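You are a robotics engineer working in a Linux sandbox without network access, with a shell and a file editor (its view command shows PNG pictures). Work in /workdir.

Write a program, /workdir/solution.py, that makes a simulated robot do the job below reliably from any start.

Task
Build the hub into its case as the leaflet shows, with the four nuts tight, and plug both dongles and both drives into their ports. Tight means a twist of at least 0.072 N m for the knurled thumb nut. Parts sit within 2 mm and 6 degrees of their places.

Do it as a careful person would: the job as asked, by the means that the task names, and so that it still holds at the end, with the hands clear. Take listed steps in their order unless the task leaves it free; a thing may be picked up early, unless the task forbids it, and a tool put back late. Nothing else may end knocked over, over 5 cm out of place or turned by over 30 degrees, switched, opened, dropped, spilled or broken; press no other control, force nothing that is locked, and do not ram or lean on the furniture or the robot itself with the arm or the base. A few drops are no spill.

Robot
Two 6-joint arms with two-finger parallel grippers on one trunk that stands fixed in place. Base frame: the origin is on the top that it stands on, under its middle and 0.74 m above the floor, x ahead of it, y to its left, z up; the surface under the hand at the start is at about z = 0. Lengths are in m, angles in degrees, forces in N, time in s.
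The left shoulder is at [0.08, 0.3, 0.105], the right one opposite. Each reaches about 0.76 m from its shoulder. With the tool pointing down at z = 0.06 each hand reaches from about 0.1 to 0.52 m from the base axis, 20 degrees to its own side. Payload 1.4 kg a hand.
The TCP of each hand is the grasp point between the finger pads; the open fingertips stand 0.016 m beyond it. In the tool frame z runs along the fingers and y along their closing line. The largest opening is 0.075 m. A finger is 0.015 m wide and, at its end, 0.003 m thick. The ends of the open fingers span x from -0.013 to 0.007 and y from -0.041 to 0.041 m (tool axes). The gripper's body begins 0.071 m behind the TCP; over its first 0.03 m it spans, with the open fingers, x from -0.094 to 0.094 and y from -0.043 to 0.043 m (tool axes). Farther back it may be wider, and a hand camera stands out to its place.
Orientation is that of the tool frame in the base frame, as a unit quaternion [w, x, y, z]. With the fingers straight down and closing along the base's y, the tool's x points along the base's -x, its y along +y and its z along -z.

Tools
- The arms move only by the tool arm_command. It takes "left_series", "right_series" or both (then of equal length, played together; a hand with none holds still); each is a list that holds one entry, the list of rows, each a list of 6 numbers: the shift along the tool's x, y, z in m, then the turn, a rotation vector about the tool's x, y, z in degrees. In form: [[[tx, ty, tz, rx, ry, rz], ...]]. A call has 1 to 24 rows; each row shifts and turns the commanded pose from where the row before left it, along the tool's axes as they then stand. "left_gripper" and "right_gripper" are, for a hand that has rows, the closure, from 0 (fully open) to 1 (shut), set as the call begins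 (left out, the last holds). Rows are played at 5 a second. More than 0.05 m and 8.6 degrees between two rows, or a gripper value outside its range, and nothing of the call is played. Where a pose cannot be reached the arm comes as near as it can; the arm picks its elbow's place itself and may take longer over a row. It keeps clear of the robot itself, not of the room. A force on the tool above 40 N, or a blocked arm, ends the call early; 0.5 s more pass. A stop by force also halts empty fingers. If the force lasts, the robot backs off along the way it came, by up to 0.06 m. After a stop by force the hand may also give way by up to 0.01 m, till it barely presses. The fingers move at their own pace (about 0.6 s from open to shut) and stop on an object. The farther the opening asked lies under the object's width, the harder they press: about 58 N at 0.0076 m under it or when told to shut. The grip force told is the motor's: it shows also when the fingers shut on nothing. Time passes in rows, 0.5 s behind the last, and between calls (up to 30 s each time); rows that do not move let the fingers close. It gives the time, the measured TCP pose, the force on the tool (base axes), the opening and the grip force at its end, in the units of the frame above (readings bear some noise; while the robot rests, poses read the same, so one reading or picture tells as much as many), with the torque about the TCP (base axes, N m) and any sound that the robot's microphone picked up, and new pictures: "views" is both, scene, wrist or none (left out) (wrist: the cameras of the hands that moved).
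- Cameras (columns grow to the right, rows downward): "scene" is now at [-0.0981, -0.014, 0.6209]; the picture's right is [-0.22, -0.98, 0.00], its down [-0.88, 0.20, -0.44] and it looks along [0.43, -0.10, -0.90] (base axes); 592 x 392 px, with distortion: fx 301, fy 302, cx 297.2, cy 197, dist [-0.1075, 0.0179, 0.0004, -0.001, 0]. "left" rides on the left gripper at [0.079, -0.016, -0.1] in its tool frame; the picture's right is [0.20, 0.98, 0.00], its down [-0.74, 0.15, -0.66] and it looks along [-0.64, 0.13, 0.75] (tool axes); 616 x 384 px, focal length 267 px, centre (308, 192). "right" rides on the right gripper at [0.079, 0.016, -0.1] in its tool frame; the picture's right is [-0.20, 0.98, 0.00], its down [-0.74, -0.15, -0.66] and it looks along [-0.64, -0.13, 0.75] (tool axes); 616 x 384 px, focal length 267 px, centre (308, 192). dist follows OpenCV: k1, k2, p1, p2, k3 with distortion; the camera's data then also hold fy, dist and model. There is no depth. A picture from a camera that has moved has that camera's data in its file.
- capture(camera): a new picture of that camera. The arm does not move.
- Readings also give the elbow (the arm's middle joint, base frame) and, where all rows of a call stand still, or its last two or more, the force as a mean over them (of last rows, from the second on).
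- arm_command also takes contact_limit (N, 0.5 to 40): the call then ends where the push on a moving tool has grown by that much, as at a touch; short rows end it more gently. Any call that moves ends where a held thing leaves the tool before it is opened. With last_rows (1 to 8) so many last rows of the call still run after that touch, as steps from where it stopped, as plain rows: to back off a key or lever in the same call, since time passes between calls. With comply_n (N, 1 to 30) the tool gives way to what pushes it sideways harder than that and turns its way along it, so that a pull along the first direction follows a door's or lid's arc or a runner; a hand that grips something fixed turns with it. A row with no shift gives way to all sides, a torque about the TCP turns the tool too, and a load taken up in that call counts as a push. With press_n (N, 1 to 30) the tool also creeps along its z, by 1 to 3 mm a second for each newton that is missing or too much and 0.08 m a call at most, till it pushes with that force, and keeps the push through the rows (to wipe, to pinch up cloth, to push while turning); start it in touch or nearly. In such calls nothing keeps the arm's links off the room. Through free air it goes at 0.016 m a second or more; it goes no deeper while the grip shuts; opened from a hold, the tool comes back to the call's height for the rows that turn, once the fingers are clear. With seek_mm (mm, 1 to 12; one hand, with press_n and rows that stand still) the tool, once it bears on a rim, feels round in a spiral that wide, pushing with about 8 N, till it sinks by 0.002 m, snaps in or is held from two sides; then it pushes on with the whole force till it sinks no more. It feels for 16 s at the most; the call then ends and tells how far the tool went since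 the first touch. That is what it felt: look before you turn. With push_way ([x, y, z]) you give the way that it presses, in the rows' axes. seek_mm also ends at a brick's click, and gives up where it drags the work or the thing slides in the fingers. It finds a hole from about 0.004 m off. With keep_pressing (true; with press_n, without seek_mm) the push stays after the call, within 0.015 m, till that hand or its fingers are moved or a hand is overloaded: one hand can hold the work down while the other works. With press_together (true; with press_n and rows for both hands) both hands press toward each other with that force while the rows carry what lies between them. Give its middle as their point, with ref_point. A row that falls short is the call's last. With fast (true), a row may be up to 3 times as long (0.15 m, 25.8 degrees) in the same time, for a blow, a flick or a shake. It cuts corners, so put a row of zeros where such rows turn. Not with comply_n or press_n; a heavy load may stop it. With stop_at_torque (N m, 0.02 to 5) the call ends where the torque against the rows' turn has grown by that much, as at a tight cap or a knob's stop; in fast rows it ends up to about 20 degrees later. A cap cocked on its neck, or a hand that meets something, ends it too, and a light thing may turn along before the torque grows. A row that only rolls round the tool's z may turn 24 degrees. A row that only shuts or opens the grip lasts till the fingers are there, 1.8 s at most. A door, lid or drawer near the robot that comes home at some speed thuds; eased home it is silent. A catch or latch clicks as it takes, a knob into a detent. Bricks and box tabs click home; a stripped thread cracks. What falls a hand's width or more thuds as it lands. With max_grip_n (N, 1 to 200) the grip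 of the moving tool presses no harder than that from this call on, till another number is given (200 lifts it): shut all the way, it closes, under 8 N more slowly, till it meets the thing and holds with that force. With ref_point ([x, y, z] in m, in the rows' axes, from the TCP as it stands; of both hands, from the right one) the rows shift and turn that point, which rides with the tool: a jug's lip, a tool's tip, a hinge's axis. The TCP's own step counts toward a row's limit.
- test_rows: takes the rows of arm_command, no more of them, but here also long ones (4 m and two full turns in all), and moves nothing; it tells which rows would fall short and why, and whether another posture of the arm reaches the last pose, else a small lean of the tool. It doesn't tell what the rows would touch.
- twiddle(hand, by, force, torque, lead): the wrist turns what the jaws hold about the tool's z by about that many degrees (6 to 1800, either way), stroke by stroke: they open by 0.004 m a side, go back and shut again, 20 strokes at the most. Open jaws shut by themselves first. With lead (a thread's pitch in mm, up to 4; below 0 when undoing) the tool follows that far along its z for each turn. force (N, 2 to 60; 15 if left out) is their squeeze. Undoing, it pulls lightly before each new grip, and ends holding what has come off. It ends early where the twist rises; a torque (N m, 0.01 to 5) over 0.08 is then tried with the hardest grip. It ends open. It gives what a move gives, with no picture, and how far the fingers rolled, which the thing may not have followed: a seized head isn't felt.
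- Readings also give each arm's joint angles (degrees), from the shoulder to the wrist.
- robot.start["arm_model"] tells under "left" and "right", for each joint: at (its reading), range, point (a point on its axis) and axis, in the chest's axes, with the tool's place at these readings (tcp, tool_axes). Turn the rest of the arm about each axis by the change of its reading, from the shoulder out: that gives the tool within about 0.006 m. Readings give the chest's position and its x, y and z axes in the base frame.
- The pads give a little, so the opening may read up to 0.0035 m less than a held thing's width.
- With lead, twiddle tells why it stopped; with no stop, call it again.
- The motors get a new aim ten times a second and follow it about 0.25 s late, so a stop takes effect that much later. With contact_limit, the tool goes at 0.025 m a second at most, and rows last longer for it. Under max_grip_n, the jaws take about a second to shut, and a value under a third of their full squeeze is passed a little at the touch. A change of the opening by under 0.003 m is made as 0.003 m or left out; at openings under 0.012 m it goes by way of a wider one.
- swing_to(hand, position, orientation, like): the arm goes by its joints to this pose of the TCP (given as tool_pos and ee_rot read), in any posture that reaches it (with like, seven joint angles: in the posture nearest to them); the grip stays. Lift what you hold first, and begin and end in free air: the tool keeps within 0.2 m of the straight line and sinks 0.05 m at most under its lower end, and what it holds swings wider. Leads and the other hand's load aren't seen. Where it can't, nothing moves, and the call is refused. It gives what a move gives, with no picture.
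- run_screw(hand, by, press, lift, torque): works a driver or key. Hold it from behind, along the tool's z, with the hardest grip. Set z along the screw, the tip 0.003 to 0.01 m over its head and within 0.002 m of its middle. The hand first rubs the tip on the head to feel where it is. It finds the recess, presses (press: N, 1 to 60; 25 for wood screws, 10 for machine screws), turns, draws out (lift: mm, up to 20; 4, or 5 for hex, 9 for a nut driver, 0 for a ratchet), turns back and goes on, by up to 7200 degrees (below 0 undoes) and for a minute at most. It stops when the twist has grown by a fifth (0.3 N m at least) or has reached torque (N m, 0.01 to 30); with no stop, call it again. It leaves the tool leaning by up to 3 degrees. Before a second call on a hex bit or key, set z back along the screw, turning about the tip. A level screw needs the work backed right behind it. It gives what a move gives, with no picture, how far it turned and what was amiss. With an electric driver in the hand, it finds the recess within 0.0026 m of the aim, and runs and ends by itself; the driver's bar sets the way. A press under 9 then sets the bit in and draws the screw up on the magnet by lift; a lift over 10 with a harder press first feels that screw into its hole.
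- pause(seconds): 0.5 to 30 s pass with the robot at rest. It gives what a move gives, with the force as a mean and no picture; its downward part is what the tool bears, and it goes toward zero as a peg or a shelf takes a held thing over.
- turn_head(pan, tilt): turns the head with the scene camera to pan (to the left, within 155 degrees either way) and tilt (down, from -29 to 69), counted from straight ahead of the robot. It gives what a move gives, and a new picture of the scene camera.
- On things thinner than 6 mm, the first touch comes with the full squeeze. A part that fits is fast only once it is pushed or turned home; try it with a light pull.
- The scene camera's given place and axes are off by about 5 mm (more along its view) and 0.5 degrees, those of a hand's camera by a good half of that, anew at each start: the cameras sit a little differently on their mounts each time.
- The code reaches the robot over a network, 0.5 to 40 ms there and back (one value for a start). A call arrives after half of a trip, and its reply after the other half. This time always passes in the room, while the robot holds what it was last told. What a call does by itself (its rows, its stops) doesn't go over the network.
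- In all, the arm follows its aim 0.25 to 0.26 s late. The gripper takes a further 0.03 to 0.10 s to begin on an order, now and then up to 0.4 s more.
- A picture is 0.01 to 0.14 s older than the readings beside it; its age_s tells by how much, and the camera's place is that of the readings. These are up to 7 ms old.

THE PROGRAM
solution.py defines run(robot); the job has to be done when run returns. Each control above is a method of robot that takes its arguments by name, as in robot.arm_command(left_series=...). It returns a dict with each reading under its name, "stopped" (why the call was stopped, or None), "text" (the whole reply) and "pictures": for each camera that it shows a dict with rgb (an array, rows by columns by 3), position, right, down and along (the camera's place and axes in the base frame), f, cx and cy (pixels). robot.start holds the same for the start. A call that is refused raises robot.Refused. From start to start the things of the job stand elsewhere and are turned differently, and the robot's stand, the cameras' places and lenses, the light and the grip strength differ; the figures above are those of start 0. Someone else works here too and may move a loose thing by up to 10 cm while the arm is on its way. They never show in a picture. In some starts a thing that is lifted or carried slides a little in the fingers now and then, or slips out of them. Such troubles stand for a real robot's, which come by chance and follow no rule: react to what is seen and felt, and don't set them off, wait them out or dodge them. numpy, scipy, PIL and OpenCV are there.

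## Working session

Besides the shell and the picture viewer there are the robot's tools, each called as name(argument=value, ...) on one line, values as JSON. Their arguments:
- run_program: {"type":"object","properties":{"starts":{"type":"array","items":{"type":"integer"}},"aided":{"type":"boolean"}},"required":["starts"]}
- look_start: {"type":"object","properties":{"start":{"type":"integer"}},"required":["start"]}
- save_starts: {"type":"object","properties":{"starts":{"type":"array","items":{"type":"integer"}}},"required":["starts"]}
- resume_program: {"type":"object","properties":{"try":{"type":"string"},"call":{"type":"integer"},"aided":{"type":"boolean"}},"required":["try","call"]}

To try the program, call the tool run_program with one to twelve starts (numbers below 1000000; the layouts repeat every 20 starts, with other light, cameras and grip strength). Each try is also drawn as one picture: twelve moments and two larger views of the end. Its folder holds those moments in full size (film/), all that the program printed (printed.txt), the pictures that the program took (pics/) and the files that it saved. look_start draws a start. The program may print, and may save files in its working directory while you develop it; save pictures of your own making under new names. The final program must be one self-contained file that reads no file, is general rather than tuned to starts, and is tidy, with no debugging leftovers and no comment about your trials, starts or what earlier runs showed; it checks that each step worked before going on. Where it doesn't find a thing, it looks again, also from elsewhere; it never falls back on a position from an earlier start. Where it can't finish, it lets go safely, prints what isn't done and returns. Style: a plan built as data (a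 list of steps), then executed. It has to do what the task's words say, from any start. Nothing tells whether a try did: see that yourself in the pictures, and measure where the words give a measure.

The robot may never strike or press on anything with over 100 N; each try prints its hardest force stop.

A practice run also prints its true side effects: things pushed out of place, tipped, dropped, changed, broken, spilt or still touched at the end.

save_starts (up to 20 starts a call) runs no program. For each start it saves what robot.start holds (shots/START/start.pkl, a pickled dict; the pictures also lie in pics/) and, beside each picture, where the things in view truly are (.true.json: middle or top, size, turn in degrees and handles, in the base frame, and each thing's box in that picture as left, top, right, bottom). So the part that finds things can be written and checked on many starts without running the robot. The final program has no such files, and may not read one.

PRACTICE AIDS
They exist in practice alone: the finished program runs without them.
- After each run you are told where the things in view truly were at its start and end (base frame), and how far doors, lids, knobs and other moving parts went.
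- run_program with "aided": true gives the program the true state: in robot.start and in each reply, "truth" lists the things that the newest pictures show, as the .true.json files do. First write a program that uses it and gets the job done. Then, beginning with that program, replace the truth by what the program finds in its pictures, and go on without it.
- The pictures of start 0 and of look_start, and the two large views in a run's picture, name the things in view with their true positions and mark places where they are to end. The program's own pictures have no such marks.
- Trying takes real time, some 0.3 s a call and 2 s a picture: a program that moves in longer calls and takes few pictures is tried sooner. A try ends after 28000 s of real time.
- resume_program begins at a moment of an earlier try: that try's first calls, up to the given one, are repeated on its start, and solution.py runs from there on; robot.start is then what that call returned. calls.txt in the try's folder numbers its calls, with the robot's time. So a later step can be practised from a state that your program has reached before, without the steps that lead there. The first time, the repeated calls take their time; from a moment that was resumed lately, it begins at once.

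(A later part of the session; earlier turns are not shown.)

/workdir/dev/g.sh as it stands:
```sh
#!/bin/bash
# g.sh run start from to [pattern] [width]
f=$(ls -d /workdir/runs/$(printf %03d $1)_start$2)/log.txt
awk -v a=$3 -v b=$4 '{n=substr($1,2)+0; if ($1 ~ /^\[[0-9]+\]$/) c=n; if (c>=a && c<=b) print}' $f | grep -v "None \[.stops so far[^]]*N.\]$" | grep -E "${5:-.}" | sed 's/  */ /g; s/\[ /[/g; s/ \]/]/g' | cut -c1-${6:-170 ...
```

```bash
cd /workdir; cat src/70_skills.py
```

```text
# ---------------------------------------------------------------- handling parts


class Handler(Finder):
    """Takes parts, carries them and lays them down."""

    def check_load(self, arm, view, touching=None):
        """Corrects how the part sits in the jaws. Along `touching` (world axes) its place is known from a touch."""
        part, spreads = arm.load, [np.diag([0.4, 0.15, 0.4, 0, 1, 0]), np.diag([2, 0.2, 2, 0, 6, 0])]
        if touching is not None:
            way = touching @ arm.pose[:3, :3]
            for spread in spreads:
                spread[:3, 0], spread[:3, 2] = 3 * spread[0, 0] * unit(np.cross((0, 1, 0), way)), 0.2 * way
        fits = []
        for spread in spreads:
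            fits.append(Fit(view, view.bodies, [part], {part: along_axes(part.pose, spread)}, search=(1.5, 1), spacing=1.5))
            fits[-1].undo()
        fit = fits[int(fits[1].share > fits[0].share + 0.15)]
        fit.put(fit.values * (fit.share > 0.3))
        return fit

    def pick(self, move):
        arm, part = move.arm, move.part
        rise = apply(part.pose, part.kind.points)[:, 2].max() - lowest(part.pose @ move.grasp, FINGER_POINTS) + 3
        self.travel(arm, arm.eased(shift(z=[rise + 5]) @ part.pose @ move.grasp)[0], width=move.width + 2 * GAP)
        if not lies_as_known(self.look(arm), part):
            self.lose(part, part.pose[:3, 3])
            raise Trouble(f'the {part.kind.name} is not where it was')
        goal, as_it_lay = part.pose @ move.grasp, Part(part.kind, part.pose)
        arm.settle(arm.eased(shift(z=[rise]) @ goal)[0], within=1.5)
        if not arm.settle(goal, within=1.0):
            raise Trouble(f'the hand does not get down to the {part.kind.name}')
        arm.grip(move.width - part.kind.squeeze)
        if arm.squeeze < 4 or not move.width - 4.5 < arm.width < np.ptp(apply(inv(move.grasp), part.kind.points)[:, 1]) + 1:
            self.lose(part, part.pose[:3, 3])
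            raise Trouble(f'the jaws did not close on the {part.kind.name}')
        self.loose.remove(part)
        part.hold(inv(move.grasp))
        arm.load = part
        # Pressed on its support, the part is at a known height, and so one picture tells how it sits in the jaws.
        arm.press(shift(z=-1) @ goal, -2.5 * UP)
        view = self.look(arm, strained=True)
        part.pose = twist(twist_of(arm.mount @ inv(view.pose) @ goal) * (1, 0, 1, 0, 1, 0)) @ part.pose
        self.check_load(arm, view, touching=UP)
        say('   sits', (part.pose - inv(move.grasp))[:3, 3], 'miss', arm.miss(goal), 'reach', np.linalg.norm((goal[:3, 3] - arm.foot)[:2]))
        if np.linalg.norm((part.pose - inv(move.grasp))[:3, 3]) > 4 or is_pegged(as_it_lay) and not self.pull_off(arm, goal):
            arm.press(shift(z=-1) @ goal, 0 * UP)
            self.loose.append(as_it_lay)
            self.let_go(arm)
            raise Trouble(f'the {part.kind.name} is not well taken')
        arm.push = 0 * UP
        arm.follow(arm.eased(shift(z=[7.5, 16]) @ goal), pace=4)

    def pull_off(self, arm, goal):
        """Pulls at a spacer on its peg, too lightly to lift the board, and twists one that binds. Tells whether it came off."""
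        low, miss, arm.push = arm.pose, np.zeros(3), 3 * UP
        for angle in (0, 0, 0, 20, -25, 30, -20, 25, -30):
            further = frame(pos=miss * (2, 2, -1) + 2 * UP) @ goal
            arm.follow(arm.eased(further @ spin(z=[angle, -angle, 0] if angle else [0, 0])), pace=2.5)
            miss = np.r_[arm.miss(goal)[:2], arm.miss(low)[2]]
            say('   pulled', angle, miss, arm.force)
            if miss[2] < -4.5:
                return True
        return False

    def let_go(self, arm):
        arm.load = None
        arm.grip(arm.width + 2 * GAP)

    def rise(self, arm):
        arm.follow(arm.eased(shift(z=[7, 14, 20]) @ arm.pose), pace=7)

    def put_down(self, move):
        arm, kind = move.arm, move.part.kind
        goal = move.goal @ move.grasp
        self.travel(arm, arm.eased(shift(z=[10]) @ goal)[0])
        self.check_load(arm, self.look(arm))
        under = min(lowest(goal @ arm.load.pose, kind.points), lowest(goal, FINGER_POINTS))
        arm.settle(shift(z=MAT + 4 - under) @ goal, within=2)
        arm.follow([shift(z=MAT - 1.5 - under) @ goal] * 2, pace=2)
        self.loose.append(at_rest(kind, arm.pose @ arm.load.pose))
        self.let_go(arm)
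        self.rise(arm)

    def free_spots(self, part):
        """Places on the mat with room for the fingers; first those that both arms reach well."""
        spots = triple(*grid(np.arange(-125, 126, 25), np.arange(-200, 201, 25), MAT))
        spots = spots[np.all(np.abs(spots[:, :2]) < BOARD - 0.6 * part.kind.radius - 15, axis=1)]
        spots = spots[self.terrain(22, without=part).room(frame(pos=spots), np.zeros((1, 3))) > -1]
        return spots[np.argsort(np.max([np.linalg.norm(spots - arm.foot, axis=1) for arm in self.arms], 0))][:40:2]

    def lay_aside(self, part, picks):
        """The move that lays a part on the mat in one of these grasps."""
        planner = Planner(self, part)
        for spot in self.free_spots(part) if picks else []:
            for move in planner.to_ground(part, spot, picks):
                return move
        raise Trouble(f'no hand can move the {part.kind.name}')

    def dislodge(self, part):
        """Gets a part out of a corner in which no proper grasp fits, and looks how it has come to lie."""
        try:
            move = self.lay_aside(part, list(Planner(self, part).picks(part, CRAMPED)))
        except Trouble:
            self.lose(part, part.pose[:3, 3])
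            raise
        self.pick(move)
        self.put_down(move)
        self.lose(self.loose[-1], move.goal[:3, 3])
        self.search()

    def fetch(self, kind, seat, way, back, liking):
        """Takes a part of this kind in a grasp that suits its seat, by way of the mat if there is none as it lies."""
        seating = CASE @ seat, back * way, liking
        for _ in range(6):
            parts = self.find(kind)
            move = best_of(Planner(self, part).to_seat(part, *seating) for part in parts)
            if move:
                self.pick(move)
                move.way = way
                return move
            moves = (Planner(self, part).stopover(part, self.free_spots(part), *seating) for part in parts)
            move = next(filter(None, moves), None)
            if move:
                self.pick(move)
                self.put_down(move)
            else:
                self.dislodge(parts[0])
        raise Trouble(f'the {kind.name} does not come to lie so that it can be taken')

    def clear_hands(self):
        """Takes the hands off whatever they touch; what they still hold is laid on the mat."""
        for arm in self.arms:
            if arm.has_lost_load:
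                self.lose(arm.load, apply(arm.pose, TIP))
                arm.load = None
        for arm in sorted(self.arms, key=lambda arm: arm.load is None):
            if not arm.parked:
                arm.press(arm.pose, 0 * UP)
                if arm.load and arm.load.kind.front:
                    # A plug is drawn back first; if it stays in its port, it is left there.
                    clear = frame(pos=-14 * (arm.pose @ arm.load.pose)[:3, 0]) @ arm.pose
                    arm.follow([clear] * 2, pace=3)
                    if np.linalg.norm(arm.miss(clear)) > 9:
                        arm.load = None
                if not arm.load and arm.squeeze > 4 and arm.width > 2:
                    self.let_go(arm)
                self.rise(arm)
        for arm in self.arms:
            if arm.load:
                self.put_down(self.lay_aside(arm.load, [(arm, arm.width, inv(arm.load.pose)[None], np.zeros(1))]))


# ---------------------------------------------------------------- fitting parts

# How far beside the aim each further peck goes: across the jaws' closing line, and along it.
PECKS = np.vstack([np.zeros((3, 2)), ring(1.05, count=6)[[0, 3, 1, 4, 2, 5]], (0, 0), ring(2, count=10)[[0, 5, 1, 6, 4, 9, 2, 7, 3, 8]]])
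STROKE = -7.5 * np.arange(30)   # the turns that a nut goes through in one grip
CONE = 1.8                      # how far a nut sinks on a post's tip before it is turned
RUB = 15                        # how far a nut is turned while it is rubbed toward its post
PITCH, TURNS = 0.5, 9           # a nut's thread, and the turns within which it must get tight
TWIST = 0.1                     # N m; a nut is turned till it has twice taken that much more than when it ran free
SOCKET = 9.5                    # how far a plug goes in
# The rising pushes (N) on a plug, each with how far it is past the port's rim by then if it is in line.
PUSHES = [(4, 0.5), (7, 1.2), (10, 1.9), (12.5, 2.6), (15, 3.9)]
BRACE = 18                      # N with which the other hand holds the board down during the harder ones
ATTEMPTS = 7


def outward(tools):
    """Merit of tool poses whose camera looks away from the case's middle, and so sees the held part against the mat."""
    return 3 * np.minimum((unit(tools[:, :2, 3] - CASE[:2, 3]) * -tools[:, :2, 0]).sum(1), 0.5)


def mouth_of(kind, seat):
    """How high over its seat a part meets the tips of the posts."""
    return POST_TIP - seat[2, 3] + kind.heights[0]


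def sweep(arm, poses):
    """Through how many of the poses in a row the arm can go."""
    return np.minimum.accumulate(arm.leeway(poses).min(1) > 0).sum()


class Worker(Handler):
    """Puts parts in their places."""

    def __init__(self, robot):
        super().__init__(robot)
        self.threaded, self.twists = None, []   # the move of a nut that is on its post, and its twist every 30 degrees
        self.rim = 0.0                          # the least depth at which the plug in hand has been stopped

    def seat_of(self, move, back=0.0):
        return self.case.pose @ inv(CASE) @ frame(pos=np.multiply.outer(back, move.way)) @ move.goal

    def aim(self, move, back):
        """The tool's pose that holds the part that far back from its seat."""
        return self.seat_of(move, back) @ inv(move.part.pose)

    def line_ups(self, move, mouth):
        """Lines the part up where it begins to enter, `mouth` back from its seat, again and again with small side steps."""
        arm = move.arm
        self.travel(arm, arm.eased(self.aim(move, [mouth + 9]))[0])
        for across, along in PECKS[:7] if move.part.kind.is_round else PECKS:
            arm.follow([self.aim(move, mouth + 5)], pace=3)
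            view = self.look(arm)
            if not view.placed:
                raise Trouble('the case is not where it was')
            self.check_load(arm, view)
            jaws = arm.pose[:3, 1]
            aside = frame(pos=along * jaws + across * np.cross(move.way, jaws))
            arm.approach(aside @ self.aim(move, mouth + 3), 5 * move.way)
            say('   peck', across, along)
            yield aside
        raise Trouble(f'the {move.part.kind.name} does not go in')

    def off_post(self, move, mouth, view):
        """How far a round part that bears on a post's tip is off that post. The touch also tells how it sits in the jaws."""
        part, tool = move.part, view.pose @ inv(move.arm.mount)
        part.pose = inv(tool) @ shift(z=(self.seat_of(move, mouth - 0.3) - tool @ part.pose)[2, 3]) @ tool @ part.pose
        self.check_load(move.arm, view, touching=UP)
        return (self.seat_of(move) - tool @ part.pose)[:3, 3] * (1, 1, 0)

    def slip_on(self, move, mouth):
        """Pecks at the posts with a spacer or a plate till it goes on."""
        arm, is_round = move.arm, move.part.kind.is_round
        for aside in self.line_ups(move, mouth):
            for further in (0, 5):
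                arm.follow([aside @ self.aim(move, max(mouth - 9, -2) - further)] * 2, pace=1.5)
                miss = arm.miss(self.aim(move, mouth))
                say('   pecked', miss, arm.force)
                if miss[2] > min(5.5, mouth - 2) and np.linalg.norm(miss[:2]) < 2.5:
                    return
                if not is_round or not 2.5 < miss[2] < 5.5:
                    break
            if miss[2] < 5 and is_round:
                view = self.look(arm, strained=True)
                self.check_load(arm, view)
                self.off_post(move, mouth, view)

    def set_on(self, move, mouth):
        """Sets a nut on its post till a picture shows it there. One that is a little off is rubbed toward the post
        rather than lifted, since its thread may catch at any time and would take the case along."""
        arm, nut = move.arm, move.part
        for aside in self.line_ups(move, mouth + 2):
            for rubs, within in enumerate((0.9, 1.0, 1.1, 1.5)):
                nut.pose = nut.pose @ spin(z=RUB * (rubs > 0))
                arm.follow([aside @ self.aim(move, mouth - (4 if rubs else 6))] * 2, pace=1.5)
                depth = arm.miss(self.aim(move, mouth))[2]
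                say('   pecked', rubs, arm.miss(self.aim(move, mouth)), arm.force)
                if depth < -3.5 and not rubs:
                    raise Trouble('something is in the way of the nut')
                if depth > 5:
                    break
                view = self.look(arm, strained=True)
                self.check_load(arm, view)
                tool = view.pose @ inv(arm.mount)
                placed = tool @ nut.pose
                off = (self.seat_of(move, mouth - CONE) - placed)[:3, 3]
                say('   blocked', off, np.linalg.norm(np.cross(unit((placed - view.pose)[:3, 3]), off)))
                if np.linalg.norm(np.cross(unit((placed - view.pose)[:3, 3]), off)) < within:
                    nut.pose = inv(tool) @ frame(pos=off) @ placed
                    return
                off = self.off_post(move, mouth, view)
                say('   off post', off)
                if np.linalg.norm(off) > 3.8:
                    break
                aside = frame(pos=(1.5 + 0.6 * rubs) * unit(off))
            nut.pose = nut.pose @ spin(z=-RUB * rubs)

    def stack(self, kind, seat):
        """Slips a spacer or a plate over the posts and down to its seat."""
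        mouth = mouth_of(kind, seat)
        move = self.fetch(kind, seat, UP, mouth + 4, lambda arm, tools: kind.is_round * outward(tools) - 0.08 * np.abs(tilt_of(tools) - 12))
        self.slip_on(move, mouth)
        move.arm.follow([self.aim(move, -0.5)] * 2, pace=3)
        say('   down', move.arm.miss(self.aim(move, 0)), move.arm.force)
        self.let_go(move.arm)

    def stroke(self, move, height, hold):
        """Turns the nut as far as the wrist allows or till it is tight, opens the jaws, and tells whether it is tight."""
        arm, twists = move.arm, self.twists
        poses = self.seat_of(move, height) @ spin(z=STROKE) @ hold
        for last in range(4, max(sweep(arm, poses) - 1, 5), 4):
            arm.follow(poses[last - 3:last + 1])
            twists.append(arm.twisting)
            if len(twists) > 20 and sorted(twists[-4:])[-2] > np.median(twists) + TWIST:
                say('   tight', np.median(twists), np.array(twists[-9:]) - np.median(twists), len(twists))
                self.let_go(arm)
                return True
        self.let_go(arm)
        arm.follow(shift(z=1) @ poses[last::-1])
        return False

    def screw(self, kind, seat):
        """Sets a nut on its post and turns it down, stroke by stroke, till the twist has risen enough."""
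        def liking(arm, tools):
            roll = arm.sign * arm.joints_for(tools)[:, 5]
            turned = CASE @ seat @ spin(z=-3 * RUB - 30) @ inv(CASE @ seat) @ tools
            fine = (np.abs(tilt_of(tools)) < 6) & (roll > 45) & (arm.leeway(turned).min(1) > 0)
            return np.where(fine, -np.abs(tilt_of(tools)) - 0.05 * np.abs(roll - 100), -np.inf)

        mouth = mouth_of(kind, seat)
        if not self.threaded:
            move = self.fetch(kind, seat, UP, mouth + 3, liking)
            self.set_on(move, mouth)
            self.threaded, self.twists, move.arm.load = move, [], None
            self.stroke(move, mouth - CONE - 2, inv(move.part.pose))
        move, arm, enough = self.threaded, self.threaded.arm, len(self.twists) + 12 * TURNS
        nut = Part(kind, self.seat_of(move, mouth))
        holds = inv(nut.pose) @ grasps(nut, *grid(YAWS, (0, 2.5, 5)))
        hold = max(holds, key=lambda hold: sweep(arm, nut.pose @ spin(z=STROKE) @ hold) - abs(tilt_of(hold)))
        say('   hold', sweep(arm, nut.pose @ spin(z=STROKE) @ hold), tilt_of(hold), len(self.twists))
        over = arm.eased(self.seat_of(move, [mouth + 10]) @ hold)[0]
        self.travel(arm, over, width=move.width + 2 * GAP)
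        arm.settle(over, within=1.5)
        while len(self.twists) < enough:
            height = max(mouth - CONE - PITCH * len(self.twists) / 12, 0.3)
            self.look(arm)
            if not arm.settle(self.seat_of(move, height) @ hold, within=1.2):
                raise Trouble('the hand does not get down to the nut')
            arm.grip(move.width - 9)
            if arm.width < move.width - 4:
                self.threaded = None
                self.lose(move.part, CASE[:3, 3])
                raise Trouble('the nut has fallen off its post')
            if self.stroke(move, height, hold):
                self.threaded = None
                return
        raise Trouble('the nut does not get tight')

    def brace(self, arm):
        """Presses the board down near the edge on the arm's own side, so that a push does not slide it."""
        x, y, yaws, tilts = grid(np.arange(-120, 121, 30), (170, 200), (-30, 0, 30), (0, 15))
        tools = shift(x, y * arm.sign, MAT) @ attitude(yaws, tilts) @ frame(pos=-TIP)
        merits = Planner(self, None).rate(arm, shift(z=2) @ tools, 20) + 0.05 * y - 0.01 * np.abs(x)
        arm.parked, goal = False, tools[merits.argmax()]
        self.fly(arm, shift(z=15) @ goal, width=0)
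        arm.follow([shift(z=-2) @ goal] * 2, pace=2.5)
        arm.press(goal, -BRACE * UP)

    def push_home(self, move, aside):
        """Pushes a plug ever harder while it gives, till it snaps home. A share of the push goes down, so that the case does not tip."""
        arm, mouth = move.arm, self.aim(move, SOCKET)
        arm.follow([aside @ self.aim(move, SOCKET - 3)] * 2, pace=1.5)
        depth = arm.miss(mouth) @ move.way
        for force, least in PUSHES:
            if force > 8 and not arm.mate.push.any():
                self.brace(arm.mate)
            arm.press(aside @ self.aim(move, max(SOCKET - depth - 2, 2)), -force * (move.way + 0.17 * UP))
            depth = arm.miss(mouth) @ move.way
            say('    push', force, depth)
            self.rim = np.clip(depth, -1.5, self.rim)
            if 'snap' in arm.heard or depth < self.rim + least or np.linalg.norm(arm.miss(mouth) - depth * move.way) > 3.2:
                break
        say('   pushed', depth, twist_of(inv(self.seat_of(move, SOCKET)) @ arm.pose @ move.part.pose), arm.heard)

    def draw_back(self, move):
        """Takes a plug that has not snapped home straight out of the port again."""
        arm, clear = move.arm, self.aim(move, SOCKET + 3)
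        for pull in (0, 3):
            if arm.miss(clear) @ move.way > 2:
                arm.press(frame(pos=move.way * (arm.miss(clear) @ move.way)) @ arm.pose, pull * move.way)
        arm.relax()

    def plug_in(self, kind, seat):
        """Pushes a plug into its port with the hand on that side, while the other one holds the board."""
        def liking(arm, tools):
            return -0.03 * np.abs(tilt_of(tools) - 25) - (0 if arm.sign * seat[1, 3] > 0 else np.inf)

        move = self.fetch(kind, seat, -seat[:3, 0], SOCKET + 9, liking)
        arm, self.rim = move.arm, 0.3
        arm.heard = arm.mate.heard = ''
        for aside in self.line_ups(move, SOCKET):
            with contextlib.suppress(Trouble):
                self.push_home(move, aside)
            for each in (arm, arm.mate):
                each.unsettle(1.0 * (not arm.mate.parked))
                each.relax()
            if 'snap' in arm.heard + arm.mate.heard:
                break
            self.draw_back(move)
        arm.load = None

    def confirm(self, kind, seat):
        """Tells by pictures whether a part is at its seat; if so, it counts to the case from then on."""
        place = (CASE @ seat)[:3, 3]
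        nearest = min(self.arms, key=lambda arm: np.linalg.norm(apply(arm.pose, TIP) - place))
        for view in itertools.chain([self.look(nearest)], self.tour(place[None], np.ones(1), 4)):
            part = Part(kind, self.case.pose @ seat)
            fit = locate(view, part, (0.3, 2, 0.5, 0, 0, 0) if kind.front else (0.4, 0.4, 2, 0, 0, 1), [kind.dim])
            off = np.linalg.norm((part.pose - self.case.pose @ seat)[:3, 3])
            say('   confirm', fit.share, len(fit.good), (part.pose - self.case.pose @ seat)[:3, 3])
            if fit.holds and off < 2:
                self.case.solids = self.case.solids + [solid.moved(seat) for solid in kind.solids]
                return True
        return False

    def nudge(self, way):
        """Pushes the case lightly that way with the shut fingers, low down, between the corners of its nest."""
        tools = CASE @ spin(z=heading(way)) @ shift(-45, 0, -1.5) @ spin(y=-12) @ attitude(*grid((-90, 90), (-15, 0, 15))) @ frame(pos=-TIP)
        planner = Planner(self, None)
        merits = np.array([planner.rate(arm, tools, 0) for arm in self.arms])
        if np.isfinite(merits).any():
            arm, beside = self.arms[merits.max(1).argmax()], tools[merits.max(0).argmax()]
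            self.travel(arm, arm.eased(shift(z=[15]) @ beside)[0], width=0)
            arm.settle(beside, within=1.5)
            arm.press(frame(pos=12 * way) @ beside, 3.5 * way)
            say('   nudged', arm.miss(beside), arm.force)
            arm.press(beside, 0 * UP)
            self.rise(arm)

    def reseat(self):
        """Looks whether the case has ridden up on the rim of its nest, and nudges it back in. Tells whether it had."""
        perched, spreads = False, ((0.5, 0.5, 0.5, 0.2, 0.2, 0.2), (1, 1, 2, 3, 3, 1))
        for view in self.tour(CASE[None, :3, 3], np.ones(1), 4):
            fit = Fit(view, view.bodies, [self.board, self.case], dict(zip((view, self.case), spreads)), search=(3, 2, 1))
            lean, downhill = lean_of(self.case.pose), 90 * np.round(heading(self.case.pose[:3, 2]) / 90)
            say('   case leans', lean, downhill, fit.share, twist_of(inv(CASE) @ self.case.pose))
            fit.undo()
            if fit.share > 0.5:
                if lean < 2:
                    break
                perched = True
                self.nudge(spin(z=downhill)[:3, 0])
        return perched

    def carry_out(self, skill, kind, seat):
        """Does one step of the plan, and begins again from where things are if something goes wrong."""
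        self.failed, fitted, trouble = [], False, None
        for _ in range(ATTEMPTS):
            try:
                if trouble and not fitted:
                    self.clear_hands()
                    self.reseat()
                    self.search()
                if not fitted:
                    getattr(self, skill)(kind, seat)
                    fitted = True
                self.clear_hands()
                if self.confirm(kind, seat) or self.reseat() and self.confirm(kind, seat):
                    return
                self.lose(Part(kind, seat), (CASE @ seat)[:3, 3])
                fitted, trouble = False, Trouble(f'the {kind.name} is not at its seat')
            except Trouble as latest:
                trouble = latest
                self.failed.append(self.attempted)
            say('RETRY', trouble)
        raise trouble

    def prepare(self):
        for arm in self.arms:
            self.get_bearings(arm)
        self.search()

    def finish(self):
        """Leaves the hands empty and clear of the work, as far as they can move."""
        for action in [self.clear_hands] + [functools.partial(self.park, arm) for arm in self.arms]:
            try:
                action()
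            except Exception as trouble:
                print(f'While clearing the hands: {trouble}.')
```

```bash
cd /workdir; cat src/00_head.py src/60_moves.py src/90_run.py; cat dev/x_drop.py
```

```text
import contextlib
import copy
import functools
import itertools

import cv2
import numpy as np
from scipy.spatial import ConvexHull
from scipy.spatial.transform import Rotation

# Lengths are in mm and angles in degrees, except in the calls to the robot. The world frame lies on the
# table under the middle of the kit's board, with x away from the robot, y to the left and z up.


class Trouble(Exception):
    """A step did not go as planned."""


# ---------------------------------------------------------------- poses

UP = np.array([0.0, 0.0, 1.0])
SIGNS = (-1, 1)


def frame(rot=np.eye(3), pos=(0, 0, 0)):
    """A pose as a 4 x 4 matrix; like most helpers here it also works on stacks."""
    pose = np.zeros(np.broadcast_shapes(np.shape(rot)[:-2], np.shape(pos)[:-1]) + (4, 4))
    pose[..., :3, :3], pose[..., :3, 3], pose[..., 3, 3] = rot, pos, 1
    return pose


def triple(x, y, z):
    return np.stack(np.broadcast_arrays(x, y, z), -1).astype(float)


def turn(vector):
    vector = np.array(vector, float)
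    return Rotation.from_rotvec(vector.reshape(-1, 3), degrees=True).as_matrix().reshape(vector.shape + (3,))


def shift(x=0.0, y=0.0, z=0.0):
    return frame(pos=triple(x, y, z))


def spin(x=0.0, y=0.0, z=0.0):
    return frame(turn(triple(x, y, z)))


def inv(pose):
    back = np.swapaxes(pose[..., :3, :3], -1, -2)
    return frame(back, -(back @ pose[..., :3, 3:])[..., 0])


def apply(pose, points):
    """The points as the pose places them (for a stack of poses: one set for each)."""
    points = np.asarray(points, float)
    return points @ np.swapaxes(pose[..., :3, :3], -1, -2) + (pose[..., :3, 3] if points.ndim == 1 else pose[..., None, :3, 3])


def twist(change):
    """The pose for three shifts and a rotation vector."""
    change = np.asarray(change, float)
    return frame(turn(change[..., 3:]), change[..., :3])


def twist_of(pose):
    return np.concatenate([pose[..., :3, 3], Rotation.from_matrix(pose[..., :3, :3]).as_rotvec(degrees=True)], -1)


def unit(vector):
    return vector / (np.linalg.norm(vector, axis=-1, keepdims=True) + 1e-12)


def heading(vector):
    return np.degrees(np.arctan2(vector[..., 1], vector[..., 0]))


def angle_about(axis, first, second):
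    """The turn about the axis that brings the first vector nearest to the second."""
    level = (first * second).sum(-1) - (first * axis).sum(-1) * (second * axis).sum(-1)
    return np.degrees(np.arctan2((np.cross(first, second) * axis).sum(-1), level))


def lean_of(pose):
    return np.degrees(np.arccos(np.clip(pose[..., 2, 2], -1, 1)))


def grid(*values):
    """Every combination of the values, as one flat array for each."""
    return [column.ravel() for column in np.meshgrid(*values, indexing='ij')]


# ---------------------------------------------------------------- choosing grasps

TILTS = np.array([-38, -30, -20, -10, -5, 0, 2.5, 5, 10, 15, 20, 25, 30, 34, 38])
YAWS = np.arange(0, 360, 15)
GAP = 4.0                   # between an open finger and the part
STEADY = 22                 # a round part rights itself from this many degrees
BENT = 48                   # with its elbow straighter than this an arm sways, and takes a small part too roughly for fitting it
# How far off its middle, how far askew and how much higher up a part may be taken, as a rule and where it lies in a corner.
PROPER = (0, -2, 2, -3.5, 3.5), (0,), (0,)
CRAMPED = (0, -2, 2, -3.5, 3.5, -5, 5, -9, 9), (0, -10, 10, -20, 20, -32, 32, -45, 45), (0, 1.6)


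def is_upright(part):
    return lean_of(part.pose) < 20


def lowest(poses, points):
    return apply(poses, points)[..., 2].min(-1)


def is_pegged(part):
    return part.kind.is_round and lowest(part.pose, part.kind.points) > ground_at(part.pose[:3, 3]) + 3


def rested(kind, poses):
    """The poses into which parts of this kind would settle from these, and by how many degrees they turn for that."""
    axes = poses[:, :3, 2] * np.where(kind.flips & (poses[:, 2:3, 2] < 0), -1, 1)
    leans = np.degrees(np.arccos(np.clip(axes[:, 2], -1, 1)))
    nearest = np.abs(leans[:, None] - kind.rests).argmin(1)
    yaws = heading(axes) + 90 if kind.is_round else heading(poses[:, :3, 0])
    places = shift(*poses[:, :2, 3].T, ground_at(poses[:, :3, 3]) + kind.heights[nearest])
    return places @ spin(z=yaws) @ spin(x=kind.rests[nearest]), np.abs(leans - kind.rests[nearest])


def at_rest(kind, pose):
    return Part(kind, rested(kind, pose[None])[0][0])


def tumbles(poses):
    """How often a resting part has to be tipped over till it stands upright."""
    return np.ceil((lean_of(poses) - 20) / 90)


def pinches(part, skews):
    """For each width that level jaws can close on, the yaws of the tool at which they do."""
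    if part.kind.is_round and abs(part.pose[2, 2]) > 0.9:
        # A spacer binds least on its peg when it is taken askew to the board.
        return [(part.kind.widths[0], YAWS[YAWS % 45 > 0] if is_pegged(part) else YAWS)]
    return [(width, heading(part.pose[:3, axis]) + np.add(*grid((-90, 90), skews)))
            for axis, width in part.kind.widths.items() if abs(part.pose[2, axis]) < 0.2]


def grasps(part, yaws, tilts, offsets=0.0, raises=0.0):
    """The tool's poses for pinching the part, that far off its middle and that much above the proper depth."""
    middle, (sine, cosine) = part.pose[:3, 3], (np.sin(np.radians(tilts)), np.cos(np.radians(tilts)))
    depth = min(part.kind.depth if is_upright(part) else 4.5, middle[2] - ground_at(middle) - 0.9) - raises
    tools = (frame(pos=middle) @ spin(z=yaws) @ shift(x=offsets) @ attitude(0, tilts)
             @ shift(-3 * sine, 0, (depth - 2.5 * np.abs(sine)) / cosine - TIP[2]))
    return shift(z=np.maximum(0, ground_at(middle) + 0.6 - lowest(tools, FINGER))) @ tools


def tilt_of(tools):
    return np.degrees(np.arctan2(-tools[..., 2, 0], -tools[..., 2, 2]))


class Move:
    """One way of taking a part: the arm, the tool's pose on the part, the part's width there, and where the part goes."""

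    def __init__(self, arm, part, grasp, width, goal, merit):
        self.arm, self.part, self.grasp, self.width, self.goal, self.merit = arm, part, grasp, width, goal, merit


def best_of(moves):
    return max((move for move in moves if move and np.isfinite(move.merit)), key=lambda move: move.merit, default=None)


class Planner:
    """Rates the ways in which the arms can move one part, or could if it lay elsewhere."""

    def __init__(self, bench, part):
        self.arms, self.failed = bench.arms, bench.failed
        self.terrains = [bench.terrain(margin, without=part) for margin in (0.5, 2, 5)]
        self.guard = bench.guard(10)

    def rate(self, arm, tools, width, back=6 * UP, care=1.0):
        """How good the tool's poses are for the joints and the fingers; minus infinity where they won't do.

        An arm is the stiffer and the more exact the less it reaches out; `care` tells how much that counts.
        """
        leeway = np.minimum(arm.leeway(tools), arm.leeway(frame(pos=back) @ tools)).min(1)
        reach = np.linalg.norm(tools[:, :2, 3] - arm.foot[:2], axis=1)
        merits = np.where(leeway > LEEWAY, 0.1 * np.minimum(leeway, 12) - care * (reach / 300) ** 2, -np.inf)
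        merits -= 0.002 * np.abs(arm.joints_for(tools)[:, 5])
        for failed in self.failed:
            merits -= 5 * np.exp(-np.linalg.norm((tools - failed)[:, :3] / (0.7, 0.7, 0.7, 40), axis=(1, 2)) ** 2)
        points, fits = np.vstack([hand_points(width + 2 * GAP), hand_points(width + 1)[:2 * len(FINGER_POINTS)]]), np.isfinite(merits)
        fits[fits] = self.guard.room(tools[fits], PALM_POINTS) > 0
        for terrain, loss in zip(self.terrains, (np.inf, 4, 1.5)):
            fits[fits] = terrain.room(tools[fits], points) > 0.3
            merits[~fits] -= loss
        return merits

    def picks(self, part, choices=PROPER):
        """For each arm and width, the grasps that it can take the part with, and their merits."""
        offsets, skews, raises = choices
        for arm, (width, yaws) in itertools.product(self.arms, pinches(part, skews)):
            yaws, tilts, aside, higher = grid(yaws, TILTS, offsets, raises)
            tools = grasps(part, yaws, tilts, aside, higher)
            across, core = (apply(inv(tools) @ part.pose, points) for points in (part.kind.points, part.kind.core))
            bite = np.minimum(TIP[2] - core[..., 2], 5.5 - np.abs(core[..., 0])).max(1)
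            merits = self.rate(arm, tools, width) - 0.8 * np.abs(aside) - 3 * higher - np.ptp(across[..., 1], axis=1) + width
            merits -= np.where(bite > 1.2, 2 * np.maximum(2.2 - bite, 0), np.inf) + 0.1 * part.kind.is_round * np.maximum(tilts - 20, 0)
            sight = np.linspace(TIP, arm.mount[:3, 3], 30)[2:]
            merits -= 3 * (self.terrains[0].room(tools, sight) < 0)
            keep = np.isfinite(merits)
            if keep.any():
                yield arm, width, inv(part.pose) @ tools[keep], merits[keep]

    def to_seat(self, part, seat, back, liking):
        """The best move straight to the seat, which the part enters from `back`. `liking` rates the tool's poses there."""
        moves, seats = [], seat @ spin(z=YAWS if part.kind.is_round else [0])
        for arm, width, holds, merits in self.picks(part) if is_upright(part) else []:
            merits = np.where((arm.joints_for(part.pose @ holds)[:, 2] > BENT) | (part.kind in (HUB, COVER)), merits, -np.inf)
            pick, way = grid(range(len(holds)), range(len(seats)))
            tools = seats[way] @ holds[pick]
            merits = merits[pick] + liking(arm, tools)
            # Of the grasps that put the tool in the same pose at the seat, only the best one is worth rating.
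            order = np.argsort(-merits)
            some = order[np.unique(np.round(tools[order].reshape(-1, 16), 2) + 0.0, axis=0, return_index=True)[1]]
            merits = merits[some] + self.rate(arm, shift(z=1.2) @ tools[some], width, back, care=2.5)
            k = some[merits.argmax()]
            moves.append(Move(arm, part, holds[pick[k]], width, seats[way[k]], merits.max()))
        return best_of(moves)

    def to_ground(self, part, spot, picks=None):
        """For each arm and each way its hand may face, the move to the spot that leaves the part most nearly upright."""
        moves, kind = [], part.kind
        for arm, width, holds, merits in picks or self.picks(part):
            turned = attitude(0, TILTS)[:, None] @ inv(holds)
            settled, turns = rested(kind, turned.reshape(-1, 4, 4))
            losses = 20 * tumbles(settled) + np.where(turns > (STEADY if kind.is_round else 6), 100 if picks else np.inf, 0) + 0.15 * turns
            merits = merits - losses.reshape(len(TILTS), -1) - 0.02 * np.abs(TILTS[:, None] - 10)
            holds, turned, merits = holds[merits.argmax(1)], turned[np.arange(len(TILTS)), merits.argmax(1)], merits.max(1)
            turned[:, :3, 3] = 0
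            under = np.minimum(lowest(turned, kind.points), lowest(turned @ holds, FINGER_POINTS) - 0.5)
            for yaw in YAWS[::2]:
                goals = frame(pos=spot) @ spin(z=yaw) @ shift(z=-under) @ turned
                rated = np.where(self.terrains[2].room(goals, kind.points) > -1, merits + self.rate(arm, goals @ holds, width), -np.inf)
                moves.append(Move(arm, part, holds[rated.argmax()], width, goals[rated.argmax()], rated.max()))
        return sorted((move for move in moves if np.isfinite(move.merit)), key=lambda move: -move.merit)

    def stopover(self, part, spots, *seating):
        """A move to one of the spots, from which the part can go on to its seat or be tipped nearer to upright."""
        for spot in spots:
            moves = self.to_ground(part, spot)[:12 if part.kind.is_round else None]
            for move in moves:
                laid = at_rest(part.kind, move.goal)
                if is_upright(laid):
                    further = self.to_seat(laid, *seating)
                else:
                    further = best_of(other for other in self.to_ground(laid, spot)
                                      if tumbles(at_rest(part.kind, other.goal).pose) < tumbles(laid.pose))
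                move.merit += further.merit if further else -np.inf
                if further and part.kind.is_round and is_upright(laid):
                    return move
            if best_of(moves):
                return best_of(moves)
        return None


# ---------------------------------------------------------------- the job


def port(kind, side, end):
    """The seat of a plug in the port on the left (1) or right (-1) side, at the far (1) or near (-1) end."""
    return shift(11.85 * end, (39 - SOCKET + kind.front) * side, 12.45) @ spin(z=-90 * side)


# Each step: the skill, the part, and its seat in the frame of the case bottom's top face.
PLAN = ([('stack', SHORT, shift(x, y, 4)) for x, y in POSTS]
        + [('stack', HUB, shift(z=8.8))]
        + [('stack', LONG, shift(x, y, 15.6)) for x, y in POSTS]
        + [('stack', COVER, shift(z=23.1))]
        + [('screw', NUT, shift(x, y, 29.1)) for x, y in POSTS]
        + [('plug_in', kind, port(kind, side, end))
           for kind, side, end in ((DONGLE, 1, -1), (DONGLE, -1, 1), (RED_DRIVE, 1, 1), (BLUE_DRIVE, -1, -1))])


def run(robot):
    worker, left = None, list(PLAN)
    try:
        worker = Worker(robot)
        worker.prepare()
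        while left:
            worker.carry_out(*left[0])
            del left[0]
    except Exception as trouble:
        print(f'Stopped: {trouble}.')
        print('Not done:', ', '.join(f'{skill} {kind.name}' for skill, kind, _ in left))
    if worker:
        worker.finish()
_F = dict(dice=None, steps=(), armed=False)
_carry = Worker.carry_out
def carry_out(self, skill, kind, seat):
    index = [k for k, s in enumerate(PLAN) if s[2] is seat][0]
    if _F['dice'] is None:
        _F['dice'] = d = np.random.default_rng(int(abs(self.arms[0].base[0, 3]) * 1e4))
        _F['steps'] = [d.choice([0, 1, 2, 3]), d.choice([10, 11, 12, 13])]
    _F['armed'] = index in _F['steps']
    _carry(self, skill, kind, seat)
Worker.carry_out = carry_out
_approach = Arm.approach
def approach(self, goal, back):
    if _F['armed'] and self.load:
        _F['armed'] = False
        way = unit((CASE[:3, 3] - goal[:3, 3]) * (1, 1, 0))
        self.follow([frame(pos=way * _F['dice'].uniform(6, 16)) @ goal] * 2, pace=4)
        say('INJECT', self.load.kind.name, (self.pose @ self.load.pose)[:3, 3])
        self.robot.arm_command(**{f'{self.side}_series': [[[0.0] * 6]], f'{self.side}_gripper': max(0, 1 - (self.width + 8) / OPEN)})
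        try: self.grip(self.asked_width)
        finally: self.restart()
        say('INJECT NOT NOTICED')
    _approach(self, goal, back)
Arm.approach = approach
STOP = 14; ATTEMPTS = 3
```

```bash
cd /workdir; for s in 241 248 253 236; do echo == $s; grep -nE "INJECT|RETRY|STEP|Stopped" runs/052_start$s/log.txt | cut -c1-140 | tail -16; done
```

```text
== 241
127:[205] STEP 2 stack short spacer [ 23.4 -23.4   4. ]
151:[237] STEP 3 stack short spacer [23.4 23.4  4. ]
171:[261] STEP 4 stack hub [0.  0.  8.8]
190:[288] STEP 5 stack long spacer [-23.4 -23.4  15.6]
217:[322] STEP 6 stack long spacer [-23.4  23.4  15.6]
236:[349] STEP 7 stack long spacer [ 23.4 -23.4  15.6]
271:[387] STEP 8 stack long spacer [23.4 23.4 15.6]
290:[407] STEP 9 stack cover [ 0.   0.  23.1]
309:[430] STEP 10 screw nut [-23.4 -23.4  29.1]
360:[578] STEP 11 screw nut [-23.4  23.4  29.1]
411:[725] STEP 12 screw nut [ 23.4 -23.4  29.1]
433:[756] INJECT nut [  6.03 -18.9   67.18]
435:[758] INJECT NOT NOTICED
440:[765] RETRY something is in the way of the nut
443:[767] RETRY the nut has slipped out of the fingers
508:[885] RETRY the hand does not get down to the nut
== 248
141:[212] INJECT short spacer [ 2.94 12.85 67.07]
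143:[214] RETRY the short spacer has slipped out of the fingers
169:[252] STEP 4 stack hub [0.  0.  8.8]
188:[278] STEP 5 stack long spacer [-23.4 -23.4  15.6]
207:[298] STEP 6 stack long spacer [-23.4  23.4  15.6]
226:[319] STEP 7 stack long spacer [ 23.4 -23.4  15.6]
245:[343] STEP 8 stack long spacer [23.4 23.4 15.6]
280:[379] STEP 9 stack cover [ 0.   0.  23.1]
299:[403] STEP 10 screw nut [-23.4 -23.4  29.1]
347:[552] STEP 11 screw nut [-23.4  23.4  29.1]
395:[695] STEP 12 screw nut [ 23.4 -23.4  29.1]
406:[711] INJECT nut [  6.79 -17.78  67.  ]
408:[713] INJECT NOT NOTICED
411:[719] RETRY the nut has slipped out of the fingers
500:[869] RETRY something is in the way of the nut
562:[990] RETRY something is in the way of the nut
== 253
138:[215] STEP 3 stack short spacer [23.4 23.4  4. ]
158:[237] STEP 4 stack hub [0.  0.  8.8]
177:[262] STEP 5 stack long spacer [-23.4 -23.4  15.6]
196:[283] STEP 6 stack long spacer [-23.4  23.4  15.6]
215:[309] STEP 7 stack long spacer [ 23.4 -23.4  15.6]
242:[345] STEP 8 stack long spacer [23.4 23.4 15.6]
261:[367] STEP 9 stack cover [ 0.   0.  23.1]
280:[389] STEP 10 screw nut [-23.4 -23.4  29.1]
331:[546] STEP 11 screw nut [-23.4  23.4  29.1]
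382:[694] STEP 12 screw nut [ 23.4 -23.4  29.1]
433:[844] STEP 13 screw nut [23.4 23.4 29.1]
439:[854] RETRY the hand does not get down to the nut
463:[897] INJECT nut [ 4.09 12.19 65.78]
465:[899] INJECT NOT NOTICED
470:[903] RETRY something is in the way of the nut
473:[905] RETRY the nut has slipped out of the fingers
== 236
159:[242] STEP 4 stack hub [0.  0.  8.8]
178:[266] STEP 5 stack long spacer [-23.4 -23.4  15.6]
197:[289] STEP 6 stack long spacer [-23.4  23.4  15.6]
216:[310] STEP 7 stack long spacer [ 23.4 -23.4  15.6]
243:[335] STEP 8 stack long spacer [23.4 23.4 15.6]
253:[348] RETRY the long spacer is not well taken
270:[380] RETRY the hand does not get down to the long spacer
301:[430] STEP 9 stack cover [ 0.   0.  23.1]
320:[457] STEP 10 screw nut [-23.4 -23.4  29.1]
368:[599] STEP 11 screw nut [-23.4  23.4  29.1]
416:[746] STEP 12 screw nut [ 23.4 -23.4  29.1]
464:[886] STEP 13 screw nut [23.4 23.4 29.1]
475:[903] INJECT nut [ 4.63 13.39 68.68]
477:[905] RETRY the nut has slipped out of the fingers
498:[942] RETRY the nut is not where it was
511:[959] RETRY the nut is not where it was
```

```bash
cd /workdir; cat src/65_find.py
```

```text
# ---------------------------------------------------------------- finding parts

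AREA = np.array([(-260, -290), (165, 290)])     # where parts may lie
PROPPED = (40, 55, 70)                          # leans of a round part that rests against something


def along_axes(pose, spread):
    """Deviations along and about the axes in which the pose is given, for a Fit of the thing that has this pose."""
    spread = spread if np.ndim(spread) == 2 else np.diag(spread)
    return np.kron(np.eye(2), pose[:3, :3].T) @ spread[:, spread.any(0)]


def oddness(change):
    """How clearly (0 to 1) a change of tone is more than grain or shadow."""
    scaled = change / (0.08, 0.06, 0.08)
    scaled[..., 0] = np.maximum(scaled[..., 0], -0.3 * scaled[..., 0])
    return np.clip(np.linalg.norm(scaled, axis=-1) - 1, 0, 1)


class Ground:
    """How a picture differs from the bare table, mat and top of the case, where the known bodies leave these in view."""

    def __init__(self, view):
        self.view, self.bodies = view, view.bodies + [Body([box((-94, 10), (-50, 50), (-100, -58), BLACK)], held=True)]
        pixels = np.indices(view.size, dtype=float).T
        some = pixels[::2, ::2].reshape(-1, 2)
        depths, colours, _ = view.cast(self.bodies, some)
        heights = apply(view.pose, view.rays(some) * np.minimum(depths, 1e4)[:, None])[:, 2]
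        places, tones, light = view.on_level(pixels, 0)[..., :2], tone(view.rgb), 0
        within = np.all((places > AREA[0]) & (places < AREA[1]), axis=-1)
        self.bare, self.change = np.zeros((2,) + tones.shape, np.float32)
        self.open, self.level = np.zeros((2,) + within.shape, np.float32)
        for colour, level in ((TABLE, 0), (GREEN, MAT), (BLACK, FLOOR), (GLASS, LID)):
            mask = (np.all(colours == colour, axis=-1) & (np.abs(heights - level) < 0.1)).reshape(within[::2, ::2].shape)
            mask = cv2.resize(np.uint8(mask), tuple(view.size), interpolation=cv2.INTER_NEAREST)
            mask = within & (cv2.erode(mask, np.ones((3, 3))) > 0)
            if mask.sum() > 500:
                usual = np.median(tones[mask], axis=0)
                light = usual - tone(colour) if level <= MAT else light
                self.bare[mask], self.change[mask], self.open[mask], self.level[mask] = usual - light, tones[mask] - usual, 1, level
        # Shade is the median brightness nearby; covered pixels vote for black and white in turn, which cancels out.
        votes = np.where(self.open, np.clip(128 + 80 * self.change[..., 0], 0, 255), pixels.sum(-1) % 2 * 255)
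        self.change[..., 0] -= self.open * (cv2.medianBlur(np.uint8(votes), 41) - 128.0) / 80

    def shows(self, colour, bare, change):
        return 2 / (2 + (bare + change - tone(colour)) ** 2 @ TONE_TRUST) * oddness(change)

    def suspects(self, kind):
        """Places with a patch of about this kind's size and, for the small round ones, its colour; the largest first."""
        patches = np.uint8((self.shows(kind.colour, self.bare, self.change) if kind.is_round else oddness(self.change)) > 0.5)
        _, labels, _, middles = cv2.connectedComponentsWithStats(cv2.dilate(patches, np.ones((3, 3))))
        sizes, levels = (np.bincount(labels.ravel(), field.ravel()) for field in (patches, patches * self.level))
        places = self.view.on_level(middles, (levels / np.maximum(sizes, 1))[:, None] + kind.heights[0])
        areas = sizes * self.pixel_area(places)
        return [places[k] for k in np.argsort(-areas) if 0.2 < areas[k] / kind.radius ** 2 < 4]

    def pixel_area(self, places):
        seen = apply(inv(self.view.pose), places)
        return seen[..., 2] ** 3 / np.linalg.norm(seen, axis=-1) / self.view.focal.prod()

    def likeness(self, part, offsets):
        """For each offset of the part, the area (mm2) over which the picture shows it, less that which speaks against it."""
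        view, kind = self.view, part.kind
        middles = view.pixels(apply(inv(view.pose), part.pose[:3, 3] + np.vstack([np.zeros(3), offsets])))
        area = self.pixel_area(part.pose[:3, 3])
        step = (kind.radius + 4) / 14 / np.sqrt(area)
        pixels = middles[0] + step * np.transpose(grid(*[np.arange(-16, 17)] * 2))
        _, colours, owners = view.cast([part] + self.bodies, pixels)
        spots, covered = pixels + (middles[1:] - middles[0])[:, None], owners == 0
        bare, change = view.sample(spots, self.bare), view.sample(spots, self.change)
        shown = self.shows(np.where(covered[:, None], colours, kind.colour), bare, change)
        missing = oddness(tone(colours) - bare) * (1 - oddness(change))
        gains = np.where(covered, shown - missing, -shown * (shown > 0.5))
        return (gains * (view.sample(spots, self.open) == 1) * view.inside(spots)).sum(1) * step ** 2 * area


def locate(view, part, spread, looks=None):
    """Corrects where a part lies, within deviations along and about the world's axes, in the best of its looks; gives the fit."""
    spread = np.multiply(spread, (1, 1, 1, 1, 1, not (part.kind.is_round and abs(part.pose[2, 2]) > 0.9)))
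    bodies, usual, fits = view.bodies + [part] * (part not in view.bodies), part.solids, []
    for part.solids in [usual] + [solids for solids in looks or [] if solids is not usual]:
        fits.append(Fit(view, bodies, [part], {part: along_axes(part.pose, spread)}, search=(2, 1), spacing=1.5))
        fits[-1].undo()
    fit, part.solids = max(fits, key=lambda fit: fit.share), usual
    fit.put(fit.values * fit.holds)
    return fit


def lies_as_known(view, part):
    """Corrects where a part lies, and tells whether the picture bears that out. A nut might also lie the other way round."""
    fits = []
    for part.pose in part.pose @ spin(x=[180, 0] if part.kind is NUT else [0]):
        fits.append(locate(view, part, (3, 3, 0, 0, 0, 9), [part.kind.dim]))
    fit = fits[-1]
    if len(fit.good) <= 15:     # so little of it shows that only a small correction is believed
        fit.put(fit.values * (np.linalg.norm(fit.values[:2]) < 0.8))
        return True
    return fit.holds and fit.share > fits[0].share - 0.1


def square(reach, count=13):
    return triple(*grid(*[np.linspace(-reach, reach, count)] * 2), 0)


def guesses(kind, place, leans, yaws):
    """The poses in which a part may lie near the place, on the ground or a stand, each with the offsets that it may have."""
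    at_edge = np.ptp(ground_at(place + square(12))) > 0
    spots = place + (square(12, 25) if at_edge and kind.is_round else square(max(6, kind.radius / 2)))
    for ground in np.unique(ground_at(spots)):
        some = spots[ground_at(spots) == ground]
        middle = some[np.linalg.norm(some - some.mean(0), axis=1).argmin()]
        for lean in leans:
            height = ground - lowest(spin(x=lean), kind.points)
            for yaw in [0] if kind.is_round and lean % 180 == 0 else yaws[yaws < 180] if kind.flips and lean == 90 else yaws:
                yield shift(*middle[:2], height) @ spin(z=yaw) @ spin(x=lean), some - middle
    for other, pose in STANDS + SPARE_STANDS:
        if other is kind and np.linalg.norm(pose[:2, 3] - place[:2]) < 30 + kind.radius / 2:
            yield pose, square(4)


def likeliest(grounds, kind, options, count=None):
    """The merit of the option that fits the pictures best, and the part that lies so; the `count` most promising ones are fitted."""
    scored, best = [], (0.0, None)
    for pose, offsets in options:
        scores = np.mean([ground.likeness(Part(kind, pose), offsets) for ground in grounds], 0) / kind.radius ** 2
        if scores.max() > -0.3:
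            scored.append((scores.max(), Part(kind, frame(pos=offsets[scores.argmax()]) @ pose)))
    for score, part in sorted(scored, key=lambda each: -each[0])[:count]:
        share = np.mean([locate(ground.view, part, (1, 1, 0, 0, 0, 5)).share for ground in grounds])
        best = max(best, (share + 0.3 * score, part), key=lambda each: each[0])
    return best


def identify(views, kind, place):
    """The part of this kind that lies near the place as the views show it, at rest or propped against something, if there is one."""
    grounds = [Ground(view) for view in views]
    merit, part = likeliest(grounds, kind, guesses(kind, place, kind.rests, YAWS))
    if merit < 0.7 and kind.is_round:
        other, propped = likeliest(grounds, kind, guesses(kind, place, PROPPED, YAWS[::2]), 8)
        say('   propped', merit, other)
        merit, part = max((merit, part), (other - 0.1, propped), key=lambda each: each[0])
    say('   identify', kind.name, place, merit, *([lean_of(part.pose), part.pose[:3, 3], heading(part.pose[:3, 0])] if part else []))
    return part if merit > 0.55 else None


class Finder(Bench):
    """Keeps track of the loose parts, and looks for those that are missing."""

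    def __init__(self, robot):
        super().__init__(robot)
        self.missing = [(kind, None) for kind in 4 * (LONG, NUT)]   # with the place where each was last known to be

    def lose(self, part, place):
        self.loose = [other for other in self.loose if other is not part]
        self.missing.append((part.kind, place))

    def search(self):
        """Looks over the bench till all missing parts are found, first where they were last."""
        spots = triple(*grid(*(np.arange(low, high, 20) for low, high in (AREA + ((40, 20), (0, 0))).T)), MAT)
        interest = 1 + sum(30 * np.exp(-(np.linalg.norm(spots - place, axis=1) / 90) ** 2) for _, place in self.missing if place is not None)
        checked = []
        for view in self.tour(spots, interest * np.ones(len(spots)), 22 if self.missing else 0, lowest=75):
            ground = Ground(view)
            for kind in dict(self.missing):
                for place in ground.suspects(kind):
                    known = [part.pose[:3, 3] for part in self.loose if part.kind is kind] + checked
                    near = np.linalg.norm(place - view.pose[:3, 3]) < 320
                    if near and kind in dict(self.missing) and all(np.linalg.norm(place - other) > 9 for other in known):
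                        checked.append(place)
                        self.inspect(kind, place)
            if not self.missing:
                return

    def inspect(self, kind, place):
        """Takes a close look from three sides at what may be a missing part."""
        views = list(itertools.islice((view for view in self.tour(place[None], np.ones(1), 6) if view.placed), 3))
        part = identify(views, kind, place) if len(views) > 1 else None
        if part and Terrain(self.loose + [self.case], 2).room(part.pose, np.zeros((1, 3))) > 1:
            self.loose.append(part)
            del self.missing[[missed for missed, _ in self.missing].index(kind)]

    def find(self, kind):
        """The loose parts of this kind, those that stand upright first."""
        if not any(part.kind is kind for part in self.loose):
            self.search()
        parts = [part for part in self.loose if part.kind is kind]
        if not parts:
            raise Trouble(f'the {kind.name} is not to be found')
        return sorted(parts, key=lambda part: tumbles(part.pose))
```

```bash
cd /workdir; dev/g.sh 52 241 745 2000 '.' 150 | grep -vE "view|look|settle" | head -90
```

```text
[746] locate nut note 198 share 0.56 n 47 [-123.13 -77.29 14.75] [1.63 -0.15 0. 0. 0. 0.]
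[746] locate nut note 199 share 0.92 n 46 [-123.96 -76.29 14.75] [0.33 0.09 0. 0. 0. 0.]
[749] grip 8 10.5 25.2
[751] load note 201 share 0.6 n 47 [0.5 -0.02 12.25] [0.25 -0.05 0.02 -0. -0.04 0.]
[751] sits [0.5 -0.02 -0.95] miss [0.16 0.69 0.68] reach 338.92
[755] load note 203 share 0.63 n 49 [0.48 -0.03 12.17] [0.02 -0.02 0.08 0.01 0.1 0.]
[756] INJECT nut [6.03 -18.9 67.18]
[758] grip 8.0 10.2 27.3
[758] INJECT NOT NOTICED
[764] approached [0.56 0.61 0.01] trim [-1.42 -1.44 -2.9]
[764] peck 0.0 0.0
[765] pecked 0 [0.39 0.69 -4.41] [1.7 0.4 5.1]
[765] TROUBLE in screw : something is in the way of the nut
[765] RETRY something is in the way of the nut
[767] ! arm_command stopped in row 5 (left hand): the held thing left the tool; the commanded pose is now the measured one ['stopped in row 5 (left ha
[767] TROUBLE in clear_hands : the nut has slipped out of the fingers
[767] RETRY the nut has slipped out of the fingers
[773] case leans 0.75 180.0 0.84 [0.58 -0.63 -0.67 -0.52 -0.54 -0.47]
[785] propped 0.14 0.15
[785] identify nut [19. -16.71 47.71] 0.14 56.3 [9.24 -4.21 37.32] 165.29
[796] propped 0.0 0.0
[796] identify nut [43.45 -16.85 27.55] 0.0
[811] propped 0.0 0.0
[811] identify nut [62.05 -17.47 21.36] 0.0
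[823] propped 0.0 0.0
[823] identify nut [48.31 -73.3 16.82] 0.0
[838] propped 0.0 0.0
[838] identify nut [72.33 24.59 14.75] 0.0
[857] propped 0.0 0.0
[857] identify nut [41.66 57.37 14.75] 0.0
[873] propped 0.0 0.0
[873] identify nut [83.23 -25.5 15.46] 0.0
[875] pick nut right [34.14 -225.3 6.] lean 90.0 yaw,tilt [-91.56 0.] -> [-125. -75. 16.2] [-30. 0.] merit -32.19
[880] locate nut note 249 share 0.66 n 32 [34.82 -225.53 6.] [0.69 0. -0.22 0. -3.51 -0.]
[880] locate nut note 250 share 0.84 n 64 [34.91 -223.87 6.] [0.73 0. -1.45 0. -0.09 -0.]
[885] TROUBLE in pick : the hand does not get down to the nut
[885] RETRY the hand does not get down to the nut
[885] ENDED the hand does not get down to the nut
[885] cpu 253.54
```

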